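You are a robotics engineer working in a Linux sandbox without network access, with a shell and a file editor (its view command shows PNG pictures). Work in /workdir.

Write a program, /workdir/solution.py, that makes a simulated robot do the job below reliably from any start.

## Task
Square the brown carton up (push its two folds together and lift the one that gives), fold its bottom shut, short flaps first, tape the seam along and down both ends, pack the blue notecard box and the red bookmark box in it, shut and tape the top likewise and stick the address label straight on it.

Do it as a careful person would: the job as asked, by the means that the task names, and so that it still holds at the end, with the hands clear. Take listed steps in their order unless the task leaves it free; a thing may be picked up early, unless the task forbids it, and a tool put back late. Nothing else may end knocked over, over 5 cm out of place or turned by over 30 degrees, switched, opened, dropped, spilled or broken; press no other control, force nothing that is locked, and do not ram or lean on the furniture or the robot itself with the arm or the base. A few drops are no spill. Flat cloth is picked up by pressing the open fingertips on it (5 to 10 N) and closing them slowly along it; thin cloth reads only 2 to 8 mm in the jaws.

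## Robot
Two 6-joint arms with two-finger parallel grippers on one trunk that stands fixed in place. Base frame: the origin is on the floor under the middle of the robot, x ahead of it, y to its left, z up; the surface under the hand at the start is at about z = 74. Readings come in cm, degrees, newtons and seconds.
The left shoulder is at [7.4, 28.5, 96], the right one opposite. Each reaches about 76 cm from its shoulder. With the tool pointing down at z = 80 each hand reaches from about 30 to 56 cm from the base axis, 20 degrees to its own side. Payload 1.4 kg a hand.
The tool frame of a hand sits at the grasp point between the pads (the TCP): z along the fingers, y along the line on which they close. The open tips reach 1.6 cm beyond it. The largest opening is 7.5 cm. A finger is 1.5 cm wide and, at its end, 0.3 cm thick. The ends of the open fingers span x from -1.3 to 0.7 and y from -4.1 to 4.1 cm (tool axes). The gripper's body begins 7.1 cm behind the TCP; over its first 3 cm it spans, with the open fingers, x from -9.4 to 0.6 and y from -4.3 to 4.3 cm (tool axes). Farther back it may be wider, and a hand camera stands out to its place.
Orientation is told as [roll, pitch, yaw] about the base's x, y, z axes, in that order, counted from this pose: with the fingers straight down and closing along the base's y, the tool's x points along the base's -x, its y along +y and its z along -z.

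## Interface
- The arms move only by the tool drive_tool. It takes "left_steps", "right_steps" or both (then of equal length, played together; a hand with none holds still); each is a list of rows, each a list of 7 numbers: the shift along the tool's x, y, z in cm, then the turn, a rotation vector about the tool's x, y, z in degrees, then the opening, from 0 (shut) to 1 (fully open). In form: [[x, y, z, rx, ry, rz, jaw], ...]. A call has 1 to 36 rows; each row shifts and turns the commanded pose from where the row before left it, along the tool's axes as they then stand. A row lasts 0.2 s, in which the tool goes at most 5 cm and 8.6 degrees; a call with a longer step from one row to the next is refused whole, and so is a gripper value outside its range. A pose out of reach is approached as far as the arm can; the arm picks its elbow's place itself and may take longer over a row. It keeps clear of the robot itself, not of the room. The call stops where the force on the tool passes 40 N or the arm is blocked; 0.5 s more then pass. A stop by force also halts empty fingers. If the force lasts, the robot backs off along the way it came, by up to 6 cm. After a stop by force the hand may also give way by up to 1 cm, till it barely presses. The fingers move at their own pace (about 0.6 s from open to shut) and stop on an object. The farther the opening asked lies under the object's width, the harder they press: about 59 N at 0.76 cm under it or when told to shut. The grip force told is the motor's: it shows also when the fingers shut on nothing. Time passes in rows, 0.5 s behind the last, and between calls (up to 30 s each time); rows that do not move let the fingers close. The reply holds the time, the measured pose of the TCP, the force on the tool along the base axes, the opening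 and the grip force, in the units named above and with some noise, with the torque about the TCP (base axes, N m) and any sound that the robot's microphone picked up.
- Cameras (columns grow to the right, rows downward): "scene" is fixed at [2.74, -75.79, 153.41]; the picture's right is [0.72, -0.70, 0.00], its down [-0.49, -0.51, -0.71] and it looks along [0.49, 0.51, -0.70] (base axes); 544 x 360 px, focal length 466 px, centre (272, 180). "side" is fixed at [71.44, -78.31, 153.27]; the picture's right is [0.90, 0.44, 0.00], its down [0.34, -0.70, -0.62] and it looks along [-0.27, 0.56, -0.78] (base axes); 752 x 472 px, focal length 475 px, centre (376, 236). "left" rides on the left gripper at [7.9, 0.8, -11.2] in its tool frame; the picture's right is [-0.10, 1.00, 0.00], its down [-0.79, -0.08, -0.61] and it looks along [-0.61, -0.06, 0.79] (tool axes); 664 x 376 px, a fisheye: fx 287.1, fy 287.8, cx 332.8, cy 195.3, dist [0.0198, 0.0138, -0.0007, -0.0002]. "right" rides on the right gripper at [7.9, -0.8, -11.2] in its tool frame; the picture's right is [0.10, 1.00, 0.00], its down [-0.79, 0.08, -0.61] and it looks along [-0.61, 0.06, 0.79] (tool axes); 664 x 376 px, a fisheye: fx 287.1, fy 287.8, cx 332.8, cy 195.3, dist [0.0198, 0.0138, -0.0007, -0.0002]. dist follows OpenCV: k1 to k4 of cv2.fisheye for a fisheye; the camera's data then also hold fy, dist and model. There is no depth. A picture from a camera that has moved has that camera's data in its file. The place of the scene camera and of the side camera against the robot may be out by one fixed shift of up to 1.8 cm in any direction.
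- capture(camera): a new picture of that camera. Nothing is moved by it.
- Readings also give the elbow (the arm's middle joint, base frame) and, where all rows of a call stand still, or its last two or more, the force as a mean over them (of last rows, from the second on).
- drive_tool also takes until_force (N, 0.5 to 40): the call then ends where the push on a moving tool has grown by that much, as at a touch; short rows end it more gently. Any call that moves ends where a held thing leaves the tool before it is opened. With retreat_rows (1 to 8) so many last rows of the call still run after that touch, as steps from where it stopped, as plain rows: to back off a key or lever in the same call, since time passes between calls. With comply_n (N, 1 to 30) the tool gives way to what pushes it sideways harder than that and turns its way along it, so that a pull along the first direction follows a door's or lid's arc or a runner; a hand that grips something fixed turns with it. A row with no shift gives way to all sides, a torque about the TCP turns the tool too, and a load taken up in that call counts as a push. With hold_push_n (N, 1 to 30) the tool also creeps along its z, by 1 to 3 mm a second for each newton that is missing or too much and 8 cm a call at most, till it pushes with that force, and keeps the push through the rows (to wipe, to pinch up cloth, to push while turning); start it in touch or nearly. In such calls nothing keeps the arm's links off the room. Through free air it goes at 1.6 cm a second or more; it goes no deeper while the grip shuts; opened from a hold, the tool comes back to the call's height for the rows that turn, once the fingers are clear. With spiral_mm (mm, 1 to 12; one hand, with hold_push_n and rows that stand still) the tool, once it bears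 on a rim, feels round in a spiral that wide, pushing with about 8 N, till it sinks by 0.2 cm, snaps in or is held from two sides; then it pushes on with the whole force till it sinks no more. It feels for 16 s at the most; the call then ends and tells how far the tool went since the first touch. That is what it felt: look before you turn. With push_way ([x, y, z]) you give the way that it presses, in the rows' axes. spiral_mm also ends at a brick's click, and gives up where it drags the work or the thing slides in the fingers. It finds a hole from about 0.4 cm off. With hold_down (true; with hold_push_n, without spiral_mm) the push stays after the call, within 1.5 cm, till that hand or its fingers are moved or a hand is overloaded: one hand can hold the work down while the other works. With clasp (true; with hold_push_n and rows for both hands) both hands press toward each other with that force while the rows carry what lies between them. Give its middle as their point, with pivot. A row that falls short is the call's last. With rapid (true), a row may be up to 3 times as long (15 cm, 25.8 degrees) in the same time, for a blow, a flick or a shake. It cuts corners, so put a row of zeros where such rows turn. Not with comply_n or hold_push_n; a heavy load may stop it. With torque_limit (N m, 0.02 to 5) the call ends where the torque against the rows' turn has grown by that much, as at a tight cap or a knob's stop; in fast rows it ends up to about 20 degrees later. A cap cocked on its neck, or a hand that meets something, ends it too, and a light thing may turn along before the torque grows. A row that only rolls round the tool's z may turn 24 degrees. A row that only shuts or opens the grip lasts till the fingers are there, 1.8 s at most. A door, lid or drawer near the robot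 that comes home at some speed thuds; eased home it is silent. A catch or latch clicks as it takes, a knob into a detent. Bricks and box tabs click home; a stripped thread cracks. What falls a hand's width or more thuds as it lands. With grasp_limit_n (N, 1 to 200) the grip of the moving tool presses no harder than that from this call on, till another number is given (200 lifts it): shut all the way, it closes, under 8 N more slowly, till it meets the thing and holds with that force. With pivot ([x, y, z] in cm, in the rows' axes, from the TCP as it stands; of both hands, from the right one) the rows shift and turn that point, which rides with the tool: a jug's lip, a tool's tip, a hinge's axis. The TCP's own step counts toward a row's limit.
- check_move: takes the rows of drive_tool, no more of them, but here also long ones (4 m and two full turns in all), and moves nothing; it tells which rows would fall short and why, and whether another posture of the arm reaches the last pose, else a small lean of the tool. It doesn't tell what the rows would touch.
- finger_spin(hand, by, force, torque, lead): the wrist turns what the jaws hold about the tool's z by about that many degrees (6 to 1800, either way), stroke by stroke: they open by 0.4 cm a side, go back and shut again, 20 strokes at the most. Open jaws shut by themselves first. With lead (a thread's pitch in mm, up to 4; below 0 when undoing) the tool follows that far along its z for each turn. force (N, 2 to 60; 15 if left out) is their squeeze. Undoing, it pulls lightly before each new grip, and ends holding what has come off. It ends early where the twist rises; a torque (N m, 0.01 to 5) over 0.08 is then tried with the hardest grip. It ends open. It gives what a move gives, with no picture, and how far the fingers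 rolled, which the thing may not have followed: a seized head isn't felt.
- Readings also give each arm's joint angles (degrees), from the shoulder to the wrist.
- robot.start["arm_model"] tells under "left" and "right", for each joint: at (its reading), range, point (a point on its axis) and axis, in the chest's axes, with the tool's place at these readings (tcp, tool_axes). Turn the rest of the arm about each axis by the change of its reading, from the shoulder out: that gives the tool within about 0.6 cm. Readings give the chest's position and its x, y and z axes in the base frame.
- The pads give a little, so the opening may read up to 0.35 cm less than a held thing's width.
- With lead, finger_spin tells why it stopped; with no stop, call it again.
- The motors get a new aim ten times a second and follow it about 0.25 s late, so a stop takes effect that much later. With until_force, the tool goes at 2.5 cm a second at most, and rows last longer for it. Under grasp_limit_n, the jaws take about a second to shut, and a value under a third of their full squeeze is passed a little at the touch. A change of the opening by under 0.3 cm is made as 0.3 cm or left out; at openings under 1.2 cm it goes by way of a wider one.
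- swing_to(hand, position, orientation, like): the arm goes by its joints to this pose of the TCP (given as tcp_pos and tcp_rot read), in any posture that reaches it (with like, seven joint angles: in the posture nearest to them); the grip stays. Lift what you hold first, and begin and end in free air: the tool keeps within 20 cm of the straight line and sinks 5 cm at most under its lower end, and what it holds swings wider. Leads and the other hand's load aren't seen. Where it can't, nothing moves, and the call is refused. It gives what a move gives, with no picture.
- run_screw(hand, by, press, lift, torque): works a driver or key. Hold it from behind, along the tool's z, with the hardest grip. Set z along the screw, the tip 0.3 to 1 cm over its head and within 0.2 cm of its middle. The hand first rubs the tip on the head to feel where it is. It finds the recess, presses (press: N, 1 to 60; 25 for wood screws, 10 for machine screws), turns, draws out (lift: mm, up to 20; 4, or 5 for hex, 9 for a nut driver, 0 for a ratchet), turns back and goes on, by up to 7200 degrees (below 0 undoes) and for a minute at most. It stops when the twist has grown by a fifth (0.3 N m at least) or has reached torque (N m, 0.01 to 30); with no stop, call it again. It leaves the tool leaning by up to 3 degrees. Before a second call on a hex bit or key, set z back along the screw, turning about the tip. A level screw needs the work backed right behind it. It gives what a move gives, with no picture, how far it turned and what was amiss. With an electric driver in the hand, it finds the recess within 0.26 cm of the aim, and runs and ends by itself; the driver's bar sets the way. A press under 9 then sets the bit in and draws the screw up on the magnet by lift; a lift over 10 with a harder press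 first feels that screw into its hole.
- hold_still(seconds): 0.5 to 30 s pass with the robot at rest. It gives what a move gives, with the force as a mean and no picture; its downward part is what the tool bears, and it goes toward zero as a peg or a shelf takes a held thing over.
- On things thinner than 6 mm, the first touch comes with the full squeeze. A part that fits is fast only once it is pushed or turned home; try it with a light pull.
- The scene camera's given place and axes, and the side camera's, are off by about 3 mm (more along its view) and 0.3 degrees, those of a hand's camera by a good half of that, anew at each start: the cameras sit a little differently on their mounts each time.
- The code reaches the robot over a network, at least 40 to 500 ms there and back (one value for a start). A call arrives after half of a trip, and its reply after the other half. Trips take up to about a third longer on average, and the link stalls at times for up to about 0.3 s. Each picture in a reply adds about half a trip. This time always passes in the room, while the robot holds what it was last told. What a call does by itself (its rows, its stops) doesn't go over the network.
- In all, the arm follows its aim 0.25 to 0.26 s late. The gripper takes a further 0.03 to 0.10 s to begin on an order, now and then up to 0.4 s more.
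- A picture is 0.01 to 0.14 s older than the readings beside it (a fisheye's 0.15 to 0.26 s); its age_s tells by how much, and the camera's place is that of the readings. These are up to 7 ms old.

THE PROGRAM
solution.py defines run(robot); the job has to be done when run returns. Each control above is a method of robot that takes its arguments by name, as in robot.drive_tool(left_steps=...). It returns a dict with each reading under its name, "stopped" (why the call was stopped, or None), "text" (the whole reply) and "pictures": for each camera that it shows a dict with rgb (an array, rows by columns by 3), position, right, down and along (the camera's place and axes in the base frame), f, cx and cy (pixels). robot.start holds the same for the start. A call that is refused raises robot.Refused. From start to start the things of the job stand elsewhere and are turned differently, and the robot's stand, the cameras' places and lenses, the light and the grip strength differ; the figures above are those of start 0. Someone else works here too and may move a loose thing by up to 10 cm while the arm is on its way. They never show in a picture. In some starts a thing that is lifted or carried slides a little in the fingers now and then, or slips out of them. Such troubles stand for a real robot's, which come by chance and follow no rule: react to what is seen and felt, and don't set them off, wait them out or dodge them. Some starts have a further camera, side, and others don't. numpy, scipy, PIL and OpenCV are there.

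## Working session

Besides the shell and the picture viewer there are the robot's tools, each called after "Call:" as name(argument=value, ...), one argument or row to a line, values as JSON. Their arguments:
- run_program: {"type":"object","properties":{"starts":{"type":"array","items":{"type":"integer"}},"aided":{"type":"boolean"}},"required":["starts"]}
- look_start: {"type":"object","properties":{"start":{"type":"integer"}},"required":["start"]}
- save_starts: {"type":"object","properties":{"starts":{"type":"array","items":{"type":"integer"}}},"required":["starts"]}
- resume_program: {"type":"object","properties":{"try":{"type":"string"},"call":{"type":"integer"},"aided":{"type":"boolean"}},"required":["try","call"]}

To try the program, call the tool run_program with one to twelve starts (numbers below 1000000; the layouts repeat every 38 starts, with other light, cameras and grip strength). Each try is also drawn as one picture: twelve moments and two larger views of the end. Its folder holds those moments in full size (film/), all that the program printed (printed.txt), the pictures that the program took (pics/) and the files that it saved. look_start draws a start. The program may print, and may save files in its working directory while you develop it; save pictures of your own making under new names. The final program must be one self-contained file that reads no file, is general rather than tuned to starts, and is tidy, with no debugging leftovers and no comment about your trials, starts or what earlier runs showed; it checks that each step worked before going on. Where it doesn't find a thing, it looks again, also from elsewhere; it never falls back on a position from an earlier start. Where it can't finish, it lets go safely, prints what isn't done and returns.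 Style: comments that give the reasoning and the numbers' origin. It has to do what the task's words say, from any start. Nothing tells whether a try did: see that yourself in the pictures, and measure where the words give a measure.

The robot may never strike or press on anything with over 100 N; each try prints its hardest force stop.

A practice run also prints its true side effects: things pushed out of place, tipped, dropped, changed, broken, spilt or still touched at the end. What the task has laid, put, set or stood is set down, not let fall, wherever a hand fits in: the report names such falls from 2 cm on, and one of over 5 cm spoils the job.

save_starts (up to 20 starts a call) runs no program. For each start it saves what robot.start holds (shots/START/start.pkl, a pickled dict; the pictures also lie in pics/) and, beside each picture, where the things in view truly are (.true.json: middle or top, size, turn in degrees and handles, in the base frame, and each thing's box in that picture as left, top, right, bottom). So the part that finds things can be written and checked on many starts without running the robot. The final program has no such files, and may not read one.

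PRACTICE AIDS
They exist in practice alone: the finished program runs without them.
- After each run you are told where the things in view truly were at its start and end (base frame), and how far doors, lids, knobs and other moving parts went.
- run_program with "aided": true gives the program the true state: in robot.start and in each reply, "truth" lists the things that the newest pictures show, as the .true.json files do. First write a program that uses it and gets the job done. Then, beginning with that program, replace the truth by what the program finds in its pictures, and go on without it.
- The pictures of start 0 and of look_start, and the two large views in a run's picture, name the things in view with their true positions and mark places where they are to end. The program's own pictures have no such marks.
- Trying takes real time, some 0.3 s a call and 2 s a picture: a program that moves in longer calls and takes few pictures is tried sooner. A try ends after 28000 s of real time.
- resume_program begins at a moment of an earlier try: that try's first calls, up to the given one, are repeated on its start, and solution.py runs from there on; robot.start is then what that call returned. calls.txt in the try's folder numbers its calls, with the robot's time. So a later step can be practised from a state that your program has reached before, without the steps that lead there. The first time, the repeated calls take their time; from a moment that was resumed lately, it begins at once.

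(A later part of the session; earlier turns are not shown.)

```bash
cd /workdir && cat src/40_room.py src/50_carry.py
```

```text
# ---------------------------------------------------------------- the workplace

def table_top(views):
    """The table as a box: only at its height do all pictures show the same mottling."""
    patterns, bare = vec([mottling(view) for view in views]).swapaxes(0, 1)
    squares = (patterns ** 2).sum(axis=0)
    shared, whole = (cv2.blur(a, (7, 7)) for a in (patterns.sum(axis=0) ** 2 - squares,
                                                   squares * (bare.sum(axis=0) - 1)))
    alike = shared > 0.6 * whole + 1e-4
    rows, columns = (np.flatnonzero(alike.sum(axis=k) > 12 * PER_CM) for k in (1, 0))
    low, high = PLAN[rows[0], columns[0]] - 10 * Z, PLAN[rows[-1], columns[-1]]
    return Box((low + high) / 2, np.eye(3), (high - low) / 2)


def leaflet_at(foot):
    """The sheet rises 26.5 cm over 19.3 cm; the wedge under it is taken to be full."""
    turn = turned(Z * wrap(foot.yaw, 180)) @ turned(Y * -54)
    sheet = brick("leaflet", None, (33, 43, 12))
    return replace(sheet, place=foot.place + turn @ vec(15.5, 0, -6), turn=turn)


def feeder_under(label):
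    """The label sticks out of its feeder towards the robot."""
    yaw = wrap(label.yaw + 90, 180)
    return FEEDER.slid((*(label.place + 3.5 * level(yaw))[:2], yaw))


def roomiest(candidates, rate, ample=2.0):
    """The first candidate that leaves ample room, or else the one that leaves the most, and that room."""
    best, most = None, -np.inf
    for candidate in candidates:
        room = rate(candidate)
        if room > most:
            best, most = candidate, room
        if room >= ample:
            break
    return best, most


def choose(what, candidates, rate, ample=2.0):
    best, room = roomiest(candidates, rate, ample)
    # The balls and boxes are a little larger than what they stand for.
    check(room > -1, f"there is no room to {what}")
    return best


def least(tests):
    """The least room that the tests find; they end at the first that finds none."""
    room = np.inf
    for test in tests:
        room = min(room, test())
        if room < 0:
            break
    return room


def best_first(candidates, rate):
    """Those that leave ample room as they come, then the others that leave any, the roomier first."""
    tight = []
    for candidate in candidates:
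        room = rate(candidate)
        if room >= 2:
            yield candidate
        elif room > 0:
            tight.append((room, candidate))
    yield from (candidate for _, candidate in sorted(tight, key=lambda pair: -pair[0]))


def check(condition, complaint):
    if not condition:
        raise Failed(complaint)


def apart(first, second):
    """The gap between two boxes along the axis that parts them best; below 0 they overlap."""
    ways = np.c_[first.axes, second.axes].T
    reach = sum(np.abs(ways @ box.axes) @ box.half for box in (first, second))
    return (np.abs(ways @ (first.centre - second.centre)) - reach).max()


# Out of the other arm's way, with the hand high beside the trunk.
REST = vec(-50, -20, 125, 75, 0, 0)
# In the tool's frame: the middle of the part of the picture that the fingers leave free.
GAZE = unit((-0.25, 0, 0.97))


class Work:
    """The robot with all that it has found out about the table and the things on it."""

    def __init__(self, robot):
        self.robot = robot
        self.arms = Arms(robot)
        self.eyes = Eyes(robot, self.arms)
        self.table = None
        self.things = {}
        # Each thing's place when first taken; for each laden hand, the thing as it lay and the grip.
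        self.homes, self.carried = {}, {}

    @property
    def carton(self):
        return self.things["carton"]

    @property
    def edge(self):
        return self.table.centre[0] - self.table.half[0]

    def note(self, thing):
        self.things[thing.name] = thing
        return thing

    def unload(self, hand):
        self.carried.pop(hand, None)
        self.arms.load[hand] = Load()

    def supposing(self, thing):
        """The same workplace with the thing elsewhere, to plan ahead in."""
        supposed = copy(self)
        supposed.things = {**self.things, thing.name: thing}
        return supposed

    def boxes(self, *without):
        """What the arms keep clear of. A wall may stand behind the table and at its right end."""
        if self.table is None:
            # Until it has been seen: anything up to 9 cm tall on the table, 32 cm out of reach.
            return [on_table((60, 0), 0, (84, 240, 9)), on_table((85, 0), 0, (36, 240, 32))]
        walls = [Box(self.table.centre + way * (self.table.half + 22), np.eye(3), 200 - 180 * np.abs(way))
                 for way in (X, -Y)]
        things = [thing.box() for name, thing in self.things.items() if name not in without]
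        return walls + things + [self.table] * ("table" not in without)

    def ease(self, *touched, loads=None, without=(), **ways):
        """The room that the ways leave; the fingers may meet the table and the things given."""
        boxes = self.boxes("table", *without, *(thing.name for thing in touched))
        return self.arms.ease(boxes, [self.table, *(thing.box() for thing in touched)], loads, **ways)

    def gap_round(self, thing, *without):
        """The gap that the thing would keep from the others."""
        box = thing.box()
        return min(apart(box, other) for other in self.boxes("table", thing.name, *without))

    def over_table(self, points):
        """How far the points lie inside the table's outline."""
        return (self.table.half - np.abs(vec(points) - self.table.centre))[..., :2].min()

    def travel(self, *without, **aims):
        """Bring the hands to their aims, one after the other, clearing the way where needed."""
        def gap(hand):
            return self.arms.clearance(hand, self.arms.joints(hand, aims[hand]), [], aims[hand].jaw)

        for hand in sorted(aims, key=gap, reverse=True):
            other = other_than(hand)
            arrived = other in aims and np.allclose(self.arms.aim[other].place, aims[other].place, atol=0.1)
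            if gap(hand) < 4 and not arrived and not self.arms.aim[other].force.any():
                self.rest(other)
            self.arms.travel(hand, aims[hand], self.boxes(*without))

    def rest(self, *hands):
        for hand in hands:
            posture = Posture(self.arms.mount[hand], REST * MIRROR[hand])
            self.arms.travel(hand, Aim(posture.place, posture.turn), self.boxes())

    def picture(self, *cameras):
        # A hand's picture is up to 0.26 s old, so the arms have to be at rest before it.
        self.arms.reply = self.robot.hold_still(seconds=0.5)
        return [self.eyes.take(camera) for camera in cameras]

    def outlooks(self, hand, point, distance, tilts):
        """Poses from which the hand's camera sees the point, those near the present one first."""
        camera, aims = self.eyes.seat[hand][0], []
        for towards, tilt, roll in product(range(-90, 91, 15), tilts, (0, -50, 50)):
            turn = pointing(towards + (-30 if hand == "left" else 30), tilt, roll) @ axes(GAZE, X).T
            aims.append(Aim(point - turn @ (distance * GAZE + camera), turn))
        now = self.arms.joints(hand)
        return sorted(aims, key=lambda aim: np.linalg.norm(self.arms.joints(hand, aim) - now))

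    def look_at(self, hand, point, distance, tilts=(20, 40), facing=Z):
        """Take a picture from where the hand's camera has a free view of a point on a face."""
        other = other_than(hand)
        twin, radii = self.arms.balls(other, self.arms.joints(other))

        def rate(aim):
            line = np.linspace(aim.place + aim.turn @ self.eyes.seat[hand][0], point, 8)[:6]
            free = (np.linalg.norm(line[:, None] - twin, axis=-1) - radii).min() - 3
            return min(free, self.arms.ease(self.boxes(), **{hand: aim, other: self.arms.aim[other]}))

        aims = [aim for aim in self.outlooks(hand, point, distance, tilts) if aim.turn @ GAZE @ facing < -0.4]
        aim, room = roomiest(aims, rate, ample=4)
        if room < 1:
            # The other cameras have to do.
            self.rest(hand)
            return []
        self.travel(**{hand: aim})
        return self.picture(hand)

    def sights(self, thing, views):
        """The best few sights of the thing, where it is thought to be."""
        box = thing.box()
        # The label is seen against its feeder or the carton; all else may hide a thing or pass for it.
        behind = (FEEDER.name, "carton") if thing.name == LABEL.name else ()
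        others = [other for name, other in self.things.items() if name not in (thing.name, *behind)]
        sights = [Sight(view, box.centre, np.linalg.norm(box.half) + 3, thing.material, self.table, others)
                  for view in views if (box.centre - view.place) @ view.turn[:, 2] > 0]
        parts = thing.parts()
        return sorted(sights, key=lambda s: -s.weight * np.abs(s.votes * s.cover(parts)).sum())[:5]

    def fit(self, thing, views, shape=None, spread=(1, 1, 5)):
        """The thing as the pictures show it, or None if it is not about where it was thought."""
        thing = best_fit(self.sights(thing, views), shape or thing.slid, vec(spread))
        return thing if self.match(thing, views) > 0.4 else None

    def match(self, thing, views):
        match, seen = agreement(self.sights(thing, views), thing.parts())
        return match if seen > 0.15 else 0

    def spot(self, thing, views):
        """Roughly where on the whole table the thing is."""
        others = [other for name, other in self.things.items() if name not in (thing.name, FEEDER.name)]
        return search_plan(views, thing, self.table, others)

    def search(self, thing, views):
        return self.fit(self.spot(thing, views), views)

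    def sweep(self, postures=SURVEY):
        """Pictures of the whole table from both hands and the fixed cameras."""
        views = []
        for hand in HANDS:
            self.rest(other_than(hand))
            for q in postures * MIRROR[hand]:
                if self.table is None or self.arms.clearance(hand, q, self.boxes()) > 3:
                    posture = Posture(self.arms.mount[hand], q)
                    self.arms.travel(hand, Aim(posture.place, posture.turn, 0), self.boxes())
                    views += self.picture(hand)
        self.rest(hand)
        return views + self.picture(*self.eyes.fixed)

    def inspect(self, corner=2, flaps=(), otherwise=()):
        """Look at the carton and fit its place and turn, and within those spreads its corner and upper flaps.

        If it is not about where it was thought, it is looked for all over, also in the other postures.
        """
        views = [view for hand in HANDS for view in self.look_at(hand, self.carton.box().centre, 38)]
        views += self.picture(*self.eyes.fixed)

        def fitted(carton, spread):
            return best_fit(self.sights(carton, views), carton.bent, vec(spread, spread, 4, corner, *flaps))

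        found = [fitted(self.carton, 1.5)]
        if self.match(found[0], views) < 0.9:
            for posture in (self.carton, *otherwise):
                rough = self.spot(posture, views)
                # Its two ends look alike, so it is taken to have turned by the smaller angle.
                found.append(fitted(rough.slid((0, 0, 180 * (abs(wrap(rough.yaw - posture.yaw)) > 90))), 2.5))
        best = max(found, key=lambda carton: self.match(carton, views))
        check(self.match(best, views) > 0.7, "the carton is not as it should be")
        return self.note(best)

    def find(self, thing, views):
        """The thing where it now is: near its known place, else anywhere in these or new pictures."""
        found = self.fit(thing, views)
        if not found or self.match(found, views) < 0.75:
            found = max(filter(None, (found, self.search(thing, views))), default=None,
                        key=lambda one: self.match(one, views))
        found = found or self.search(thing, self.sweep())
        check(found, f"the {thing.name} is not to be seen")
        # End for end a plain box is the same.
        if thing.name != GUN.name and abs(wrap(found.yaw - thing.yaw)) > 90:
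            found = found.slid((0, 0, 180))
        return self.note(found)


def survey(work):
    """Calibrate the arms and cameras, and find the table and all things on it."""
    views = work.sweep()
    matches, error = calibrate(work.eyes, views)
    # A good fit has over a thousand matches that agree to about 0.03 of a pixel's angle times 100.
    check(matches > 300 and error < 0.1, "the arms could not be calibrated on the table's pattern")
    for hand in HANDS:
        work.arms.aim[hand] = work.arms.measured(hand)
    work.table = table_top(views)
    work.things = {}
    foot = work.search(LEAFLET_FOOT, views)
    if foot:
        work.note(leaflet_at(foot))
    for thing in (GUN, *GOODS, LABEL, lying_carton((0, 0), 0, FLAT)):
        found = work.search(thing, views) or work.search(thing, work.sweep())
        check(found, f"the {thing.name} is not to be seen")
        work.note(found)
    work.note(feeder_under(work.things[LABEL.name]))
    # End for end the flat carton has the same outline but for the slits between its flaps.
    sights = work.sights(work.carton, views)
    work.note(max((best_fit(sights, work.carton.slid((0, 0, turn)).slid, vec(0.5, 0.5, 2)) for turn in (0, 180)),
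                  key=lambda carton: sum(sight.score(carton.parts()) for sight in sights)))


# ---------------------------------------------------------------- picking and placing

@dataclass
class Grip:
    """The TCP's pose in a thing's own frame, with the jaws' opening before and width after."""
    place: np.ndarray
    turn: np.ndarray
    opening: float
    width: float

    def aim(self, thing, jaw=0, force=(0, 0, 0), contact=(0, 0, 0)):
        return Aim(thing.place + thing.turn @ self.place, thing.turn @ self.turn, jaw, vec(force),
                   (vec(contact) - self.place) @ self.turn)

    def held(self, thing, tool):
        turn = tool.turn @ self.turn.T
        return replace(thing, place=tool.place - turn @ self.place, turn=turn)

    def showing(self, thing, tool):
        """The same grip, with the thing where it is seen to be."""
        return replace(self, place=(tool.place - thing.place) @ thing.turn, turn=thing.turn.T @ tool.turn)

    def load(self, thing):
        if thing.name == GUN.name:
            weight, centre, balls = GUN_WEIGHT, vec(3.25, 0, 0), GUN_BALLS
        else:
            x, y, radius = thing.size / 2 - (1, 1, 0)
            weight, centre, balls = 0.6, np.zeros(3), vec(list(product((-x, x), (-y, 0, y), [0], [radius])))
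        return Load(weight, (centre - self.place) @ self.turn,
                    np.c_[(balls[:, :3] - self.place) @ self.turn, balls[:, 3]])


def handle_grip(camera_side, tilt, back=6, lean=0):
    """On the gun's handle, the fingers tilting towards the roll and leaning across the handle."""
    turn = turned(X * lean) @ axes(vec(sin(tilt), 0, -cos(tilt)), camera_side * X)
    return Grip(vec(-back, -1.7, -0.2), turn, 0.7, 2.2)


TAPING = handle_grip(1, 15)
# Upright and close to the roll is best; the other grips are for a gun that lies far off.
FETCHING = [handle_grip(side, tilt, back, lean)
            for lean, back, tilt, side in product((0, 20, -20, 35, -35), (6, 10), (20, -15, 45, -45), (-1, 1))]
GUN_WEIGHT = 4.3
GUN_BALLS = vec([(x, -1.7, 0, 1.8) for x in (-13.7, -10.7, -7.7, -4.7)]
                + [(3.75 + 3 * cos(a), 0.85 + 3 * sin(a), z, 2.4) for a in range(0, 360, 60) for z in (-0.8, 0.8)]
                + [(13.3, -4.1, -1, 2.2), (13.3, -4.1, 1, 2.2), (10.3, -3.6, 0, 2.5), (-1.7, -2.6, 0, 2.5)])


def box_grips(thing, tilts=(0, 15, 30)):
    """From above across the width, the fingertips 1.6 cm down its sides."""
    width, _, height = thing.size
    return [Grip(Z * height / 2, pointing(towards, tilt), (width + 1.9) / OPENING, width)
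            for tilt in tilts for towards in (90, -90)]


def ease_of_grip(work, hand, thing, grip):
    aim = grip.aim(thing, grip.opening)
    # Fingers may pass close by a neighbour; 1.5 cm more keeps that from ruling the choice.
    return min(work.ease(thing, **{hand: [aim, aim.shifted(9 * Z)]}) + 1.5,
               work.ease(*{**work.things, thing.name: thing}.values(), **{hand: [aim, aim.shifted(9 * Z)]}))


def pick(work, hand, name, plan):
    """Grip the thing as plan(thing) says. Returns the grip, with the thing not yet lifted."""
    arms = work.arms
    for _ in range(3):
        thing = work.things[name]
        grip = plan(thing)
        over = grip.aim(thing, grip.opening).shifted(10 * Z)
        # Held as for taping, the camera would be past the roll, which it has to see.
        work.travel(**{hand: over.shifted(5 * thing.turn[:, 0] * (grip is TAPING))})
        found = work.find(thing, work.picture(hand, *work.eyes.fixed))
        if np.linalg.norm(found.place - thing.place) < 2 and abs(wrap(found.yaw - thing.yaw)) < 12 \
                and np.linalg.norm(arms.aim[hand].place - over.place) < 6:
            break
    else:
        raise Failed(f"the {name} does not stay where it was seen")
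    aim = grip.aim(found, grip.opening)
    arms.move(**{hand: aim.shifted(5 * Z)})
    arms.move(step=1.5, **{hand: aim})
    # Someone may have moved the thing while the hand came down.
    there = work.fit(found, work.picture(hand, *work.eyes.fixed), spread=(0.5, 0.5, 2))
    check(there and np.linalg.norm(there.place - found.place) < 1.2, f"the {name} has been moved")
    # The small boxes are light card: 14 N carries them and leaves them whole.
    width = arms.grip(hand, 0, grasp_limit_n=200 if name == GUN.name else 14)
    check(abs(width - grip.width) < 0.7, f"the {hand} hand has missed the {name}")
    work.homes.setdefault(name, found)
    work.carried[hand], arms.load[hand] = (found, grip), grip.load(found)
    return grip


def seated(work, hand, thing, grip):
    """The grip as the cameras now show it: a thing may have slid or turned between the pads."""
    arms = work.arms
    arms.load[hand] = replace(arms.load[hand], balls=Load().balls)
    views, tool = work.picture(*HANDS, *work.eyes.fixed), arms.measured(hand)

    def slid(change):
        return grip.held(thing, Aim(tool.place + tool.turn @ (change * (1, 0, 1)), tool.turn @ turned(change * Y)))

    found = work.fit(grip.held(thing, tool), views, slid, (0.5, 4, 0.5))
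    if found:
        grip = grip.showing(found, tool)
    arms.load[hand] = grip.load(thing)
    return grip


def put(work, hand, thing, grip, opening=None):
    """Lower the thing from above its place and let go."""
    arms = work.arms
    arms.move(step=1, **{hand: grip.aim(thing).shifted(-0.1 * Z)})
    check(abs(arms.width(hand) - grip.width) < 0.7, f"the {thing.name} is no longer in the {hand} hand")
    work.unload(hand)
    arms.move(**{hand: grip.aim(thing)})
    arms.grip(hand, opening or grip.opening, grasp_limit_n=200)
    arms.move(**{hand: arms.aim[hand].shifted(9 * Z)})
    work.note(thing)


# How high things are carried: just over the boxes.
LOW = 4


def skimming(work, hand, thing, grip, first, last):
    """Aims that take the held thing from one aim to another with its lowest point just over the table."""
    ends = [grip.held(thing, aim).place for aim in (first, last)]
    balls, way = grip.load(thing).balls, []
    # Turning joint by joint keeps the wrist within its range.
    turns = Posture(work.arms.mount[hand], np.linspace(*(work.arms.joints(hand, aim) for aim in (first, last)), 16)).turn
    for place, turn in zip(np.linspace(*ends, 16), turns):
        place = place + turn @ grip.turn.T @ grip.place
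        way.append(Aim(vec(*place[:2], TABLE + LOW - (balls[:, :3] @ turn[2] - balls[:, 3]).min()), turn, 0))
    return way + [way[-1].towards(last, k) for k in (0.5, 1)]


def carry(work, hand, name, way):
    """Go that way if it is free, and gently: what slips out then falls least far, and stays where it falls."""
    q = work.arms.joints(hand, way[1:])
    if slack(q).min() > 2 and work.arms.clearance(hand, q, work.boxes(name)).min() > 0.5:
        work.arms.move(step=2.2, turn=5.5, **{hand: way})
    else:
        work.travel(name, **{hand: way[-1]})


def shift(work, hand, name, places, grips):
    """Take the thing to the first of the places that suits, and return that place."""
    def plan(thing):
        nonlocal goal
        usable = [(grip, room) for grip in grips if (room := ease_of_grip(work, hand, thing, grip)) > -1]
        goal, (grip, _) = choose(f"move the {name}", product(places, usable),
                                 lambda c: min(c[1][1], ease_of_grip(work, hand, c[0], c[1][0])), ample=1.5)
        return grip

    goal = None
    grip = pick(work, hand, name, plan)
    thing = work.things[name]
    work.arms.move(step=1, **{hand: grip.aim(thing).shifted(LOW * Z)})
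    carry(work, hand, name, skimming(work, hand, thing, grip, grip.aim(thing), grip.aim(goal).shifted(LOW * Z)))
    put(work, hand, goal, grip)
    return goal


def laid(thing, x, y, yaw):
    return thing.slid((x - thing.place[0], y - thing.place[1], yaw - thing.yaw))


def gun_places(work, yaws):
    """Free places for the gun to the right of the work."""
    places = (laid(GUN, work.edge + x, y, yaw) for yaw, y, x in product(yaws, range(-61, -42, 3), (15, 12, 18, 21)))
    return [place for place in places if work.gap_round(place, "carton") > 2]


def bring_gun(work, goals):
    """Bring the gun from wherever it lies to one of the goals, in stages where one grip will not do."""
    stages = gun_places(work, (75, 0, 120, -45, 165, -90))[::3]
    for _ in range(4):
        gun = work.things[GUN.name]
        if any(np.linalg.norm(gun.place - goal.place) < 2 and abs(wrap(gun.yaw - goal.yaw)) < 6 for goal in goals):
            return
        shift(work, "right", GUN.name, goals + stages, FETCHING)
    raise Failed("the tape gun cannot be turned the right way")


def ready_gun(work):
    """The wrist can roll far enough to take the gun for taping only if it lies turned to the left."""
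    places = sorted(gun_places(work, (30, 38, 46)), key=lambda place: place.place[1])
    bring_gun(work, [place for place in places if ease_of_grip(work, "right", place, TAPING) > 2.5])


def return_gun(work):
    bring_gun(work, [work.homes[GUN.name]])


def clear_goods(work):
    """Move each box, where needed, to the left of the work and within easy reach of the left hand."""
    def handy(thing):
        return (thing.box().corners()[:, 1].min() > 11 and
                max(ease_of_grip(work, "left", thing, grip) for grip in box_grips(thing, [0])) > 2)

    # The one farther left goes first, as it may be in the other's way.
    for thing in sorted((work.things[good.name] for good in GOODS), key=lambda thing: -thing.place[1]):
        if not handy(thing):
            spots = sorted(product(work.edge + np.arange(6, 26, 3), range(16, 40, 3), (90, 45, 0, 135)),
                           key=lambda spot: np.linalg.norm(spot[:2] - thing.place[:2]))
            places = (laid(thing, x, y, thing.yaw + wrap(yaw - thing.yaw, 180)) for x, y, yaw in spots)
            places = [place for place in places if work.over_table(place.box().corners()) > 1.5
                      and work.gap_round(place) > 3]
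            shift(work, "left", thing.name, list(islice(filter(handy, places), 12)), box_grips(thing))
```

```bash
cd /workdir && cat src/60_square.py src/65_flaps.py
```

```text
# ---------------------------------------------------------------- squaring the carton up

def opened(flat, corner):
    """The lying tube at another corner angle, its lower wall where it was."""
    return lying_carton(flat.place + level(flat.yaw) * WIDTH / 2 * (cos(flat.corner) - cos(corner)), flat.yaw, corner)


# Ways to hold the hands at the folds: the slant against the carton's length, and the roll.
AT_FOLDS = {"left": list(product((180, 155, 205), (-90, 90))), "right": list(product((-20, 0, 20), (90, -90)))}


def on_fold(flat, hand, style, corner, push=0.0, lift=2.0):
    """The left fingertips against the left fold; the right fold in the notch of the right ones.

    The right hand pushes along the short wall, which keeps the fold in the notch, and lifts it with
    the 2 N that the four creases take.
    """
    d, lower = level(flat.yaw), flat.walls()[0][3]
    out, onwards = Z * sin(corner) - d * cos(corner), Z * cos(corner) + d * sin(corner)
    force, (slant, roll) = lift * onwards - push * out, style
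    if hand == "left":
        return tips_at(lower + d * LENGTH / 2, pointing(flat.yaw + slant, 33, roll), 0,
                       -d * (force @ d) - (2 + 0.1 * push) * Z)
    tilt = np.interp(corner, (30, 70, 90, 120), (35, 52, 45, 30))
    return tips_at(lower - d * LENGTH / 2 + (WIDTH - 0.1) * out, pointing(flat.yaw + slant, tilt, roll), 0.13, force)


def together(poses):
    """From a list of both hands' aims to each hand's list."""
    return {hand: [pose[hand] for pose in poses] for hand in poses[0]}


def beside_fold(flat, hand, style, height):
    aim = on_fold(flat, hand, style, 0)
    return Aim(aim.place + level(flat.yaw) * (2 if hand == "left" else -2) + height * Z, aim.turn, aim.jaw)


def ease_at_fold(work, flat, hand, style):
    way = [beside_fold(flat, hand, style, height) for height in (0, 5)]
    way += [on_fold(flat, hand, style, corner) for corner in ((45, 90, 115, 140) if hand == "right" else ())]
    return min(work.ease(flat, **{hand: way}), work.over_table(way[0].tip) - 1)


def square_up(work, push):
    arms, flat = work.arms, work.carton
    styles = {hand: choose("square the carton up", AT_FOLDS[hand],
                           lambda style: ease_at_fold(work, flat, hand, style)) for hand in HANDS}

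    def ways(steps, hands=HANDS):
        return {hand: [on_fold(flat, hand, styles[hand], *step) for step in steps] for hand in hands}

    work.travel(**{hand: beside_fold(flat, hand, styles[hand], 5) for hand in HANDS})
    # The tips slide up to the folds on the table, so that they meet both layers.
    arms.move(step=1.5, **{hand: replace(beside_fold(flat, hand, styles[hand], -0.1), force=-2 * Z) for hand in HANDS})
    arms.move(step=0.7, **ways([(0, 2, -2), (0, 12, -2)]))
    # The flat carton buckles at about 14 N, and then takes less and less.
    arms.move(step=0.8, turn=3, **ways([(3, 12, 0), (7, push, 0.5), (15, push, 1), (25, 11, 2), (40, 8, 2),
                                        (55, 6, 2), (70, 5, 2), (90, 5, 1.5)]))
    work.note(opened(flat, 90))
    arms.move(left=beside_fold(flat, "left", styles["left"], 2))
    work.rest("left")
    # The creases spring back by about 50 degrees, so the tube is leant over as far as it goes.
    arms.move(step=0.8, turn=3, **ways([(100, 5, 1.5), (115, 5, 1.5), (128, 4, 1.5), (140, 3, 1.5), (130, 1, 0),
                                        (115, 0, 0), (100, 0, 0)], ["right"]))
    arms.move(right=arms.aim["right"].shifted(5 * Z))
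    work.note(opened(flat, 80))


def tipped(place, yaw, angle, corner):
    """The tube with its near end raised from lying (0 degrees) to standing (90)."""
    d = level(yaw)
    return Carton(place, turned(d * angle) @ np.c_[d, Z, cross(d, Z)], corner)


def raising(lying, standing):
    """The carton on its way from lying to standing, 2.5 cm clear of the table."""
    way = []
    for k in np.linspace(0, 1, 7):
        place = lying.place + k * (standing.place - lying.place)
        place[2] = TABLE + 2.5 + (standing.place[2] - TABLE) * sin(90 * k) + (lying.place[2] - TABLE) * cos(90 * k)
        way.append(replace(tipped(place, lying.yaw + k * wrap(standing.yaw - lying.yaw), 90 * k, lying.corner),
                           upper=lying.upper))
    return way


# Ways to pinch a flap for raising: the hand, its slant off the tube's axis, its droop, and how far
# along the flap it goes towards its own side.
PINCHES = [("left", 55, 20, 0), ("left", 55, 35, 5), ("left", 70, 35, 5), ("right", 55, 20, 0)]


def pinching_long(carton, pinch, lying, jaw=0):
    """On the uppermost flap at the near end, from the hand's own side.

    As far as the tube is lying, the fingers droop against the flap, to keep the hand off the trunk.
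    That leaves the flap bent out by 8 degrees, which the standing pose allows for.
    """
    (hand, slant, droop, along), (d, n, u) = pinch, carton.turn.T
    side, droop = d if hand == "left" else -d, 8 + lying * (droop - 8)
    point = carton.walls()[0][2] - (CREASE[2] + FLAP[2] - 2.5) * u + along * side
    return tips_at(point, axes((u * cos(droop) - n * sin(droop)) * cos(slant) - side * sin(slant), side), jaw)


def taking_long(lying, pinch):
    on = pinching_long(lying, pinch, 1, 0.5)
    return [on.shifted(1.5 * Z - 5 * lying.turn[:, 2]), on]


def standing_way(pinch, lying, standing):
    """Aims for: the open fingers off the flap, on it, the raising, setting down, drawing off."""
    poses = raising(lying, standing)
    way = [pinching_long(pose, pinch, k) for pose, k in zip(poses, np.linspace(1, 0, len(poses)))]
    last = way[-1].shifted(-2.6 * Z)
    return [*taking_long(lying, pinch), *way, last, replace(last, jaw=0.5).backed(6)]


def stand_up(work, places):
    """Raise the lying tube by a long flap and stand it at the first of the places that suits."""
    arms, lying = work.arms, work.carton

    def rate(candidate):
        standing, pinch = candidate
        return min(work.ease(without=["carton"], **{pinch[0]: standing_way(pinch, lying, standing)}),
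                   *(work.gap_round(pose) + 1.5 for pose in raising(lying, standing)[1:]))

    standing, pinch = choose("stand the carton up", ((place, pinch) for place in places for pinch in PINCHES), rate)
    hand, (off, on, *way, down, away) = pinch[0], standing_way(pinch, lying, standing)
    work.travel(**{hand: off})
    arms.move(**{hand: on})
    check(0.05 < arms.grip(hand, 0) < 1, "the fingers have missed the flap")
    arms.load[hand] = Load(1.0, (lying.place - on.place) @ on.turn)
    arms.move(turn=5, **{hand: way})
    arms.move(step=1, **{hand: down})
    arms.load[hand] = Load()
    arms.grip(hand, 0.5)
    arms.move(**{hand: away})
    # The lower long wall is now the near one.
    work.note(replace(standing, corner=180 - lying.corner))


def pressing(flat, spots, force=0.0, before=None):
    """Shut fingertips on spots of the flat carton. The table holds it back with half of their force."""
    aims = {}
    for hand, (spot, turn) in spots.items():
        point = flat.place + flat.turn @ spot
        pull = np.zeros(3) if before is None else point - before.place - before.turn @ spot
        pull = 0.5 * pull / max(np.linalg.norm(pull), 0.3)
        aims[hand] = tips_at(vec(*point[:2], TABLE + 1), turn, 0, force * (pull - Z))
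    return aims


def sliding(flat, goal, share=1.0):
    change = vec(*(goal.place - flat.place)[:2], wrap(goal.yaw - flat.yaw))
    return [flat.slid(k * change) for k in np.linspace(0, share, 7)]


def drags(flat, goal):
    """Ways to drag the carton towards the goal: two hands can turn it, one can only shift it.

    The pads' rubber touches only while the fingers tilt by 30 degrees at most.
    """
    shifted = laid(flat, *goal.place[:2], flat.yaw)
    single = [(sliding(flat, shifted), {"right": (np.zeros(3), pointing(20, tilt))}) for tilt in (10, 30)]
    double = []
    for share, far, across in product((1, 0.6, 0.3), (13, 9), (90, 115, 65, 140)):
        way = sliding(flat, goal, share)
        spot = np.clip(far * level(across) @ way[3].turn, -9.5 * vec(1.5, 1, 1), 9.5 * vec(1.5, 1, 1))
        double.append((way, {"left": (spot, pointing(-50, 30)), "right": (-spot, pointing(35, 20))}))
    return single + double if abs(wrap(goal.yaw - flat.yaw)) < 8 else double + single


def bring_flat(work):
    """Drag the flat carton to where both hands can square it up and one can then raise it."""
    arms = work.arms

    def ease_at(flat):
        tube, room = opened(flat, 80), min(work.gap_round(flat) + 1.5, work.over_table(flat.place) - 4)
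        tests = [(AT_FOLDS[hand], partial(ease_at_fold, work, flat, hand)) for hand in HANDS]
        tests += [(PINCHES, lambda pinch: work.ease(tube, **{pinch[0]: taking_long(tube, pinch)}))]
        for styles, rate in tests:
            if room > 0:
                room = min(room, roomiest(styles, rate, ample=3)[1])
        return room

    def swept(way):
        # A tight place at the start is no reason to stay there.
        return min(work.gap_round(pose) + 2 + max(0, 1 - work.gap_round(way[0])) for pose in way[1:])

    for drags_left in range(5, -1, -1):
        flat = work.find(work.carton, work.look_at("right", work.carton.place, 38) + work.picture(*work.eyes.fixed))
        if ease_at(flat) > 0.3 * drags_left or not drags_left:
            return
        spots = sorted(product(work.edge + np.arange(8, 30, 2.5), range(-34, -8, 3), range(60, 125, 10)),
                       key=lambda s: np.linalg.norm([*(s[:2] - flat.place[:2]), 0.3 * wrap(s[2] - flat.yaw)]))
        goal, room = roomiest((laid(flat, *spot) for spot in spots),
                              lambda goal: min(ease_at(goal), swept(sliding(flat, goal)) + 0.5), ample=3)
        if ease_at(flat) > room - 0.8:
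            return
        way, spots = choose("drag the carton", drags(flat, goal), lambda drag: min(
            swept(drag[0]), work.ease(flat, **together([pressing(pose, drag[1]) for pose in drag[0]]))))
        work.travel(**{hand: aim.shifted(5 * Z) for hand, aim in pressing(flat, spots).items()})
        arms.move(step=1.5, **together([pressing(flat, spots, force) for force in (0, 6)]))
        arms.move(step=1, **together([pressing(pose, spots, 6, before) for before, pose in zip(way, way[1:])]))
        # Friction holds the soft arms back by a centimetre or two, which is added to their aims.
        arms.move(step=1, **{hand: arms.aim[hand].shifted((arms.aim[hand].tip - arms.measured(hand).tip) * (1, 1, 0))
                             for hand in spots})
        arms.move(**{hand: [aim, aim.shifted(6 * Z)] for hand, aim in pressing(way[-1], spots).items()})
        work.note(way[-1])


# ---------------------------------------------------------------- folding the flaps

# The flaps, with the carton's length pointing to the robot's left.
SHORT, NEAR, FAR = {"left": 0, "right": 1}, 2, 3


def on_flap(carton, k, turn, angle, force=0.0, jaw=0.35, radius=5.3):
    """The flap between the open fingers, the outer one's pad pushing it over."""
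    hinge, inward = carton.hinge(k)
    pad = -np.sign(inward @ turn[:, 1]) * jaw * OPENING / 2 * Y
    onwards = inward * cos(angle) - Z * sin(angle)
    point = hinge + radius * (inward * sin(angle) + Z * cos(angle)) - 0.2 * onwards
    return replace(tips_at(point - turn @ pad, turn, jaw, force * onwards), contact=TIP + pad)


def astride(carton, k, turn, radius, jaw):
    hinge, inward = carton.hinge(k)
    return tips_at(hinge + radius * (inward * sin(carton.upper[k]) + Z * cos(carton.upper[k])), turn, jaw)


# Ways to hold a hand at a short flap: its tilt along the crease and, for reach, its lean inwards.
AT_SHORTS = [(25, 0), (10, 0), (40, 0), (25, 10), (25, 20), (10, 20), (40, 20), (25, 30)]


def short_turn(carton, hand, style, angle=0):
    """The jaws close across the flap. Deep in the carton the fingers lean, to keep off its rim."""
    inward = carton.hinge(SHORT[hand])[1]
    lean = turned(cross(inward, Z) * np.interp(angle, (0, 100), (style[1], 20)))
    return lean @ pointing(heading(inward) + (90 if hand == "left" else -90), style[0])


def on_short(carton, hand, style, angle, force=None):
    # A short flap gives at 5.5 N; past 100 degrees less of the push is lost to friction.
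    force = np.interp(angle, (60, 100), (5.5, 4.5)) if force is None else force
    return on_flap(carton, SHORT[hand], short_turn(carton, hand, style, angle), angle, force)


def over_short(carton, hand, style, radius=5.2, jaw=0):
    return astride(carton, SHORT[hand], short_turn(carton, hand, style), radius, jaw)


def short_style(work, hand, found, goal):
    """The best way for that hand to take its short flap and fold it at the goal, and the room left."""
    def rate(style):
        way = [on_short(goal, hand, style, angle) for angle in (0, 45, 90, 137)]
        way.append(way[0].shifted(4 * Z))
        taking = [over_short(replace(found, upper=np.zeros(4)), hand, style, radius, 0.7) for radius in (9, 5)]
        return min(work.ease(replace(goal, upper=SHUT), **{hand: way}),
                   work.ease(replace(found, upper=SHUT), **{hand: taking}) + 1)

    return roomiest(AT_SHORTS, rate)


def flap_angle(work, hand, k):
    """How far the finger that pushes the flap has truly got."""
    tool, (hinge, inward) = work.arms.measured(hand), work.carton.hinge(k)
    out = tool.place + tool.turn @ work.arms.aim[hand].contact - hinge
    return np.degrees(np.arctan2(out @ inward, out[2]))


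def take_flaps(work, over, on):
    """Come down astride two flaps and pinch them."""
    work.travel(**over)
    work.arms.move(step=1.5, **{hand: replace(on[hand], jaw=over[hand].jaw) for hand in HANDS})
    work.arms.move(**on)
    work.arms.move(**on)
    check(all(0.05 < work.arms.width(hand) < 1 for hand in HANDS), "the fingers have missed a flap")


def slide_by_flaps(work, goal, pinching):
    """Slide the carton, held by two flaps, to the goal and make it square on the way."""
    found = work.carton
    way = [pinching(replace(pose, corner=corner))
           for pose, corner in zip(sliding(found, goal), np.linspace(found.corner, 90, 7))]
    work.arms.move(step=1, turn=3, **{hand: [aim.shifted(0.3 * Z) for aim in aims] + aims[-1:]
                                      for hand, aims in together(way).items()})
    return work.note(replace(found, place=goal.place, turn=goal.turn, corner=90))


def fold_shorts(work, goal):
    """Fold the short flaps in, with the carton brought to the goal. Returns how far they went."""
    arms, carton, goal = work.arms, work.carton, replace(goal, corner=90)
    begun = carton.upper[:2].max() > 20
    styles = {hand: short_style(work, hand, carton, carton if begun else goal)[0] for hand in HANDS}

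    def pinching(pose, *how):
        return {hand: over_short(pose, hand, styles[hand], *how) for hand in HANDS}

    def folding(steps, hands=HANDS):
        return {hand: [on_short(carton, hand, styles[hand], *step) for step in steps] for hand in hands}

    def clear(hand):
        return over_short(replace(carton, upper=np.zeros(4)), hand, styles[hand], 9, 0.35)

    if begun:
        work.travel(**{hand: clear(hand) for hand in HANDS})
        arms.move(step=1, **folding([(0, 0), (20, 2)]))
    else:
        take_flaps(work, pinching(carton, 9, 0.7), pinching(carton))
        carton = slide_by_flaps(work, goal, pinching)
        # The short flaps pass between the long ones only while the tube is square. So the jaws open
        # under load, lest it spring back, and the left hand holds on until the right flap is well in.
        arms.move(step=1, **{hand: replace(arms.aim[hand], force=5.5 * carton.hinge(SHORT[hand])[1]) for hand in HANDS})
        for hand in HANDS[::-1]:
            arms.move(step=1, **folding([[8], [16], [25]], [hand]))
    # A flap springs back by 55 degrees, so it has to be folded as far as it goes, to 137.
    for steps in ([[35], [45], [60], [75], [90]], [[105], [120], (137, 9)]):
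        arms.move(step=1, **folding(steps))
        reached = vec([flap_angle(work, hand, SHORT[hand]) for hand in HANDS])
        if reached.min() < 55:
            break
    back = folding([(min(*reached, angle), 0) for angle in (120, 90, 60)])
    arms.move(**{hand: back[hand] + [clear(hand)] for hand in HANDS})
    work.note(replace(carton, upper=np.r_[np.maximum(reached - 55, 0), carton.upper[2:]]))
    return reached.min()


# Ways to hold the hands at the long flaps, each coming along the creases from its own end:
# the slant against the creases, and the tilt. The left hand pinches its flap, so it must not slant.
AT_LONGS = {"left": [(180, 65), (180, 55), (180, 75)], "right": list(product((-10, -20, -28), (35, 45, 25)))}
HALF_SHUT = 50
# Where the flaps come to rest once all four have been folded.
AJAR = vec(86, 86, 45, 45)


def long_turn(carton, style):
    return pointing(carton.yaw + style[0], style[1])


def top_of(carton):
    """The middle of the seam when the upper flaps are shut."""
    return carton.place + (CREASE[2] + CARD / 2) * Z


def bending_far(carton, style, angle, jaw=0):
    """The far flap pinched at its left end and turned about its crease.

    The crease takes 50 N cm. With 9 N downwards along a line 5.5 cm inside it, the hand gives
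    that moment, and the carton neither slides nor tips.
    """
    hinge, inward = carton.hinge(FAR)
    hinge, swing = hinge + 7.8 * level(carton.yaw), turned(cross(Z, inward) * angle)
    aim = tips_at(hinge + swing @ (4.8 * Z), swing @ long_turn(carton, style), jaw, -9 * Z * (jaw == 0))
    return replace(aim, contact=(hinge + min(5.5, angle / 3) * inward - aim.place) @ aim.turn)


def far_way(carton, style):
    """The left hand's aims: off its flap and astride it, bending it, drawing off."""
    d, angles = level(carton.yaw), np.linspace(carton.upper[FAR], HALF_SHUT, 7)
    on, last = bending_far(carton, style, angles[0], 0.7), bending_far(carton, style, HALF_SHUT, 0.3)
    bending = [bending_far(carton, style, angle) for angle in angles]
    return [on.shifted(3 * d + 3 * Z), on], bending, [last, last.shifted(5 * d)]


def on_both_shorts(carton):
    """Fully open, the fingers just span the gap between the two short flaps."""
    on = tips_at(top_of(carton) + 1.5 * level(carton.yaw + 90) - 0.9 * Z, pointing(carton.yaw - 90, 25), 1, -2 * Z)
    return [on.backed(10), on.backed(3), on]


def on_both_longs(carton, style, along, angle, force):
    """One finger on each long flap, so that their sideways pushes cancel."""
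    gap = (WIDTH - 2 * 5.4 * sin(angle) + CARD * cos(angle) + 1.5 * abs(sin(style[0]))) / abs(cos(style[0]))
    point = top_of(carton) + along * level(carton.yaw) + 5.4 * cos(angle) * Z
    return tips_at(point, long_turn(carton, style), min(1, gap / OPENING), -force * Z)


def shutting(carton, style, along):
    return [on_both_longs(carton, style, along, angle, 14) for angle in (HALF_SHUT, 60, 70, 80, 90)]


def near_way(carton, style):
    """The right hand's aims: over its flap and outside it, pushing it half shut, shutting both.

    While one finger pushes, the hand is rolled so that the other passes over the far flap's edge.
    """
    d = level(carton.yaw)
    steps = ((-20, 0, 10, 18), (-20, 0, 6.5, 18), (0, 2, 6, 18), (10, 6, 6, 18), (20, 8, 6, 18), (35, 8.5, 5.8, 18),
             (HALF_SHUT, 8.5, 5.5, 12))
    way = [on_flap(carton, NEAR, turned(-roll * d) @ long_turn(carton, style), angle, force, 1, radius).shifted(2 * d)
           for angle, force, radius, roll in steps]
    return way[:2], way[2:], shutting(carton, style, 2 + 3 * sin(style[0]))


def chain(*parts):
    return [aim for part in parts for aim in (part if isinstance(part, list) else [part])]


def long_style(work, carton, hand):
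    way = far_way if hand == "left" else near_way
    return roomiest(AT_LONGS[hand], lambda style: work.ease(replace(carton, upper=SHUT), **{hand: chain(*way(carton, style))}))


def fold_longs(work):
    """Fold the long flaps down once; they then stay about half shut.

    The short flaps stand some 10 degrees proud, and a long flap would wedge on their edges. So
    they are held down until the far flap lies on them.
    """
    arms, carton = work.arms, work.carton
    left, right = (long_style(work, carton, hand)[0] for hand in HANDS)
    (taking, bending, leaving), (over, pushing, pressing) = far_way(carton, left), near_way(carton, right)
    holding = on_both_shorts(carton)
    work.travel(left=taking[0], right=holding[0])
    arms.move(step=1.5, left=taking[1])
    check(0.05 < arms.grip("left", 0) < 1, "the fingers have missed a flap")
    arms.move(step=1.5, right=holding)
    arms.move(step=1, turn=3, left=bending)
    arms.move(right=[holding[0], *over])
    # The left hand takes up the right one's push, or the carton would slide and tip.
    for aim in pushing:
        arms.move(step=1, right=aim, left=replace(bending[-1], force=bending[-1].force - aim.force * (1, 1, 0)))
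    arms.move(step=1, right=replace(pressing[0], force=-10 * Z), left=replace(bending[-1], force=np.zeros(3)))
    for hand, way in (("left", leaving), ("right", pressing)):
        for aim in way:
            arms.move(step=1, **{hand: aim})
    arms.move(step=1, right=[on_both_longs(carton, right, 2, angle, 0) for angle in (90, 60, 40)] + [over[0].shifted(3 * Z)])
    work.note(replace(carton, upper=AJAR))
```

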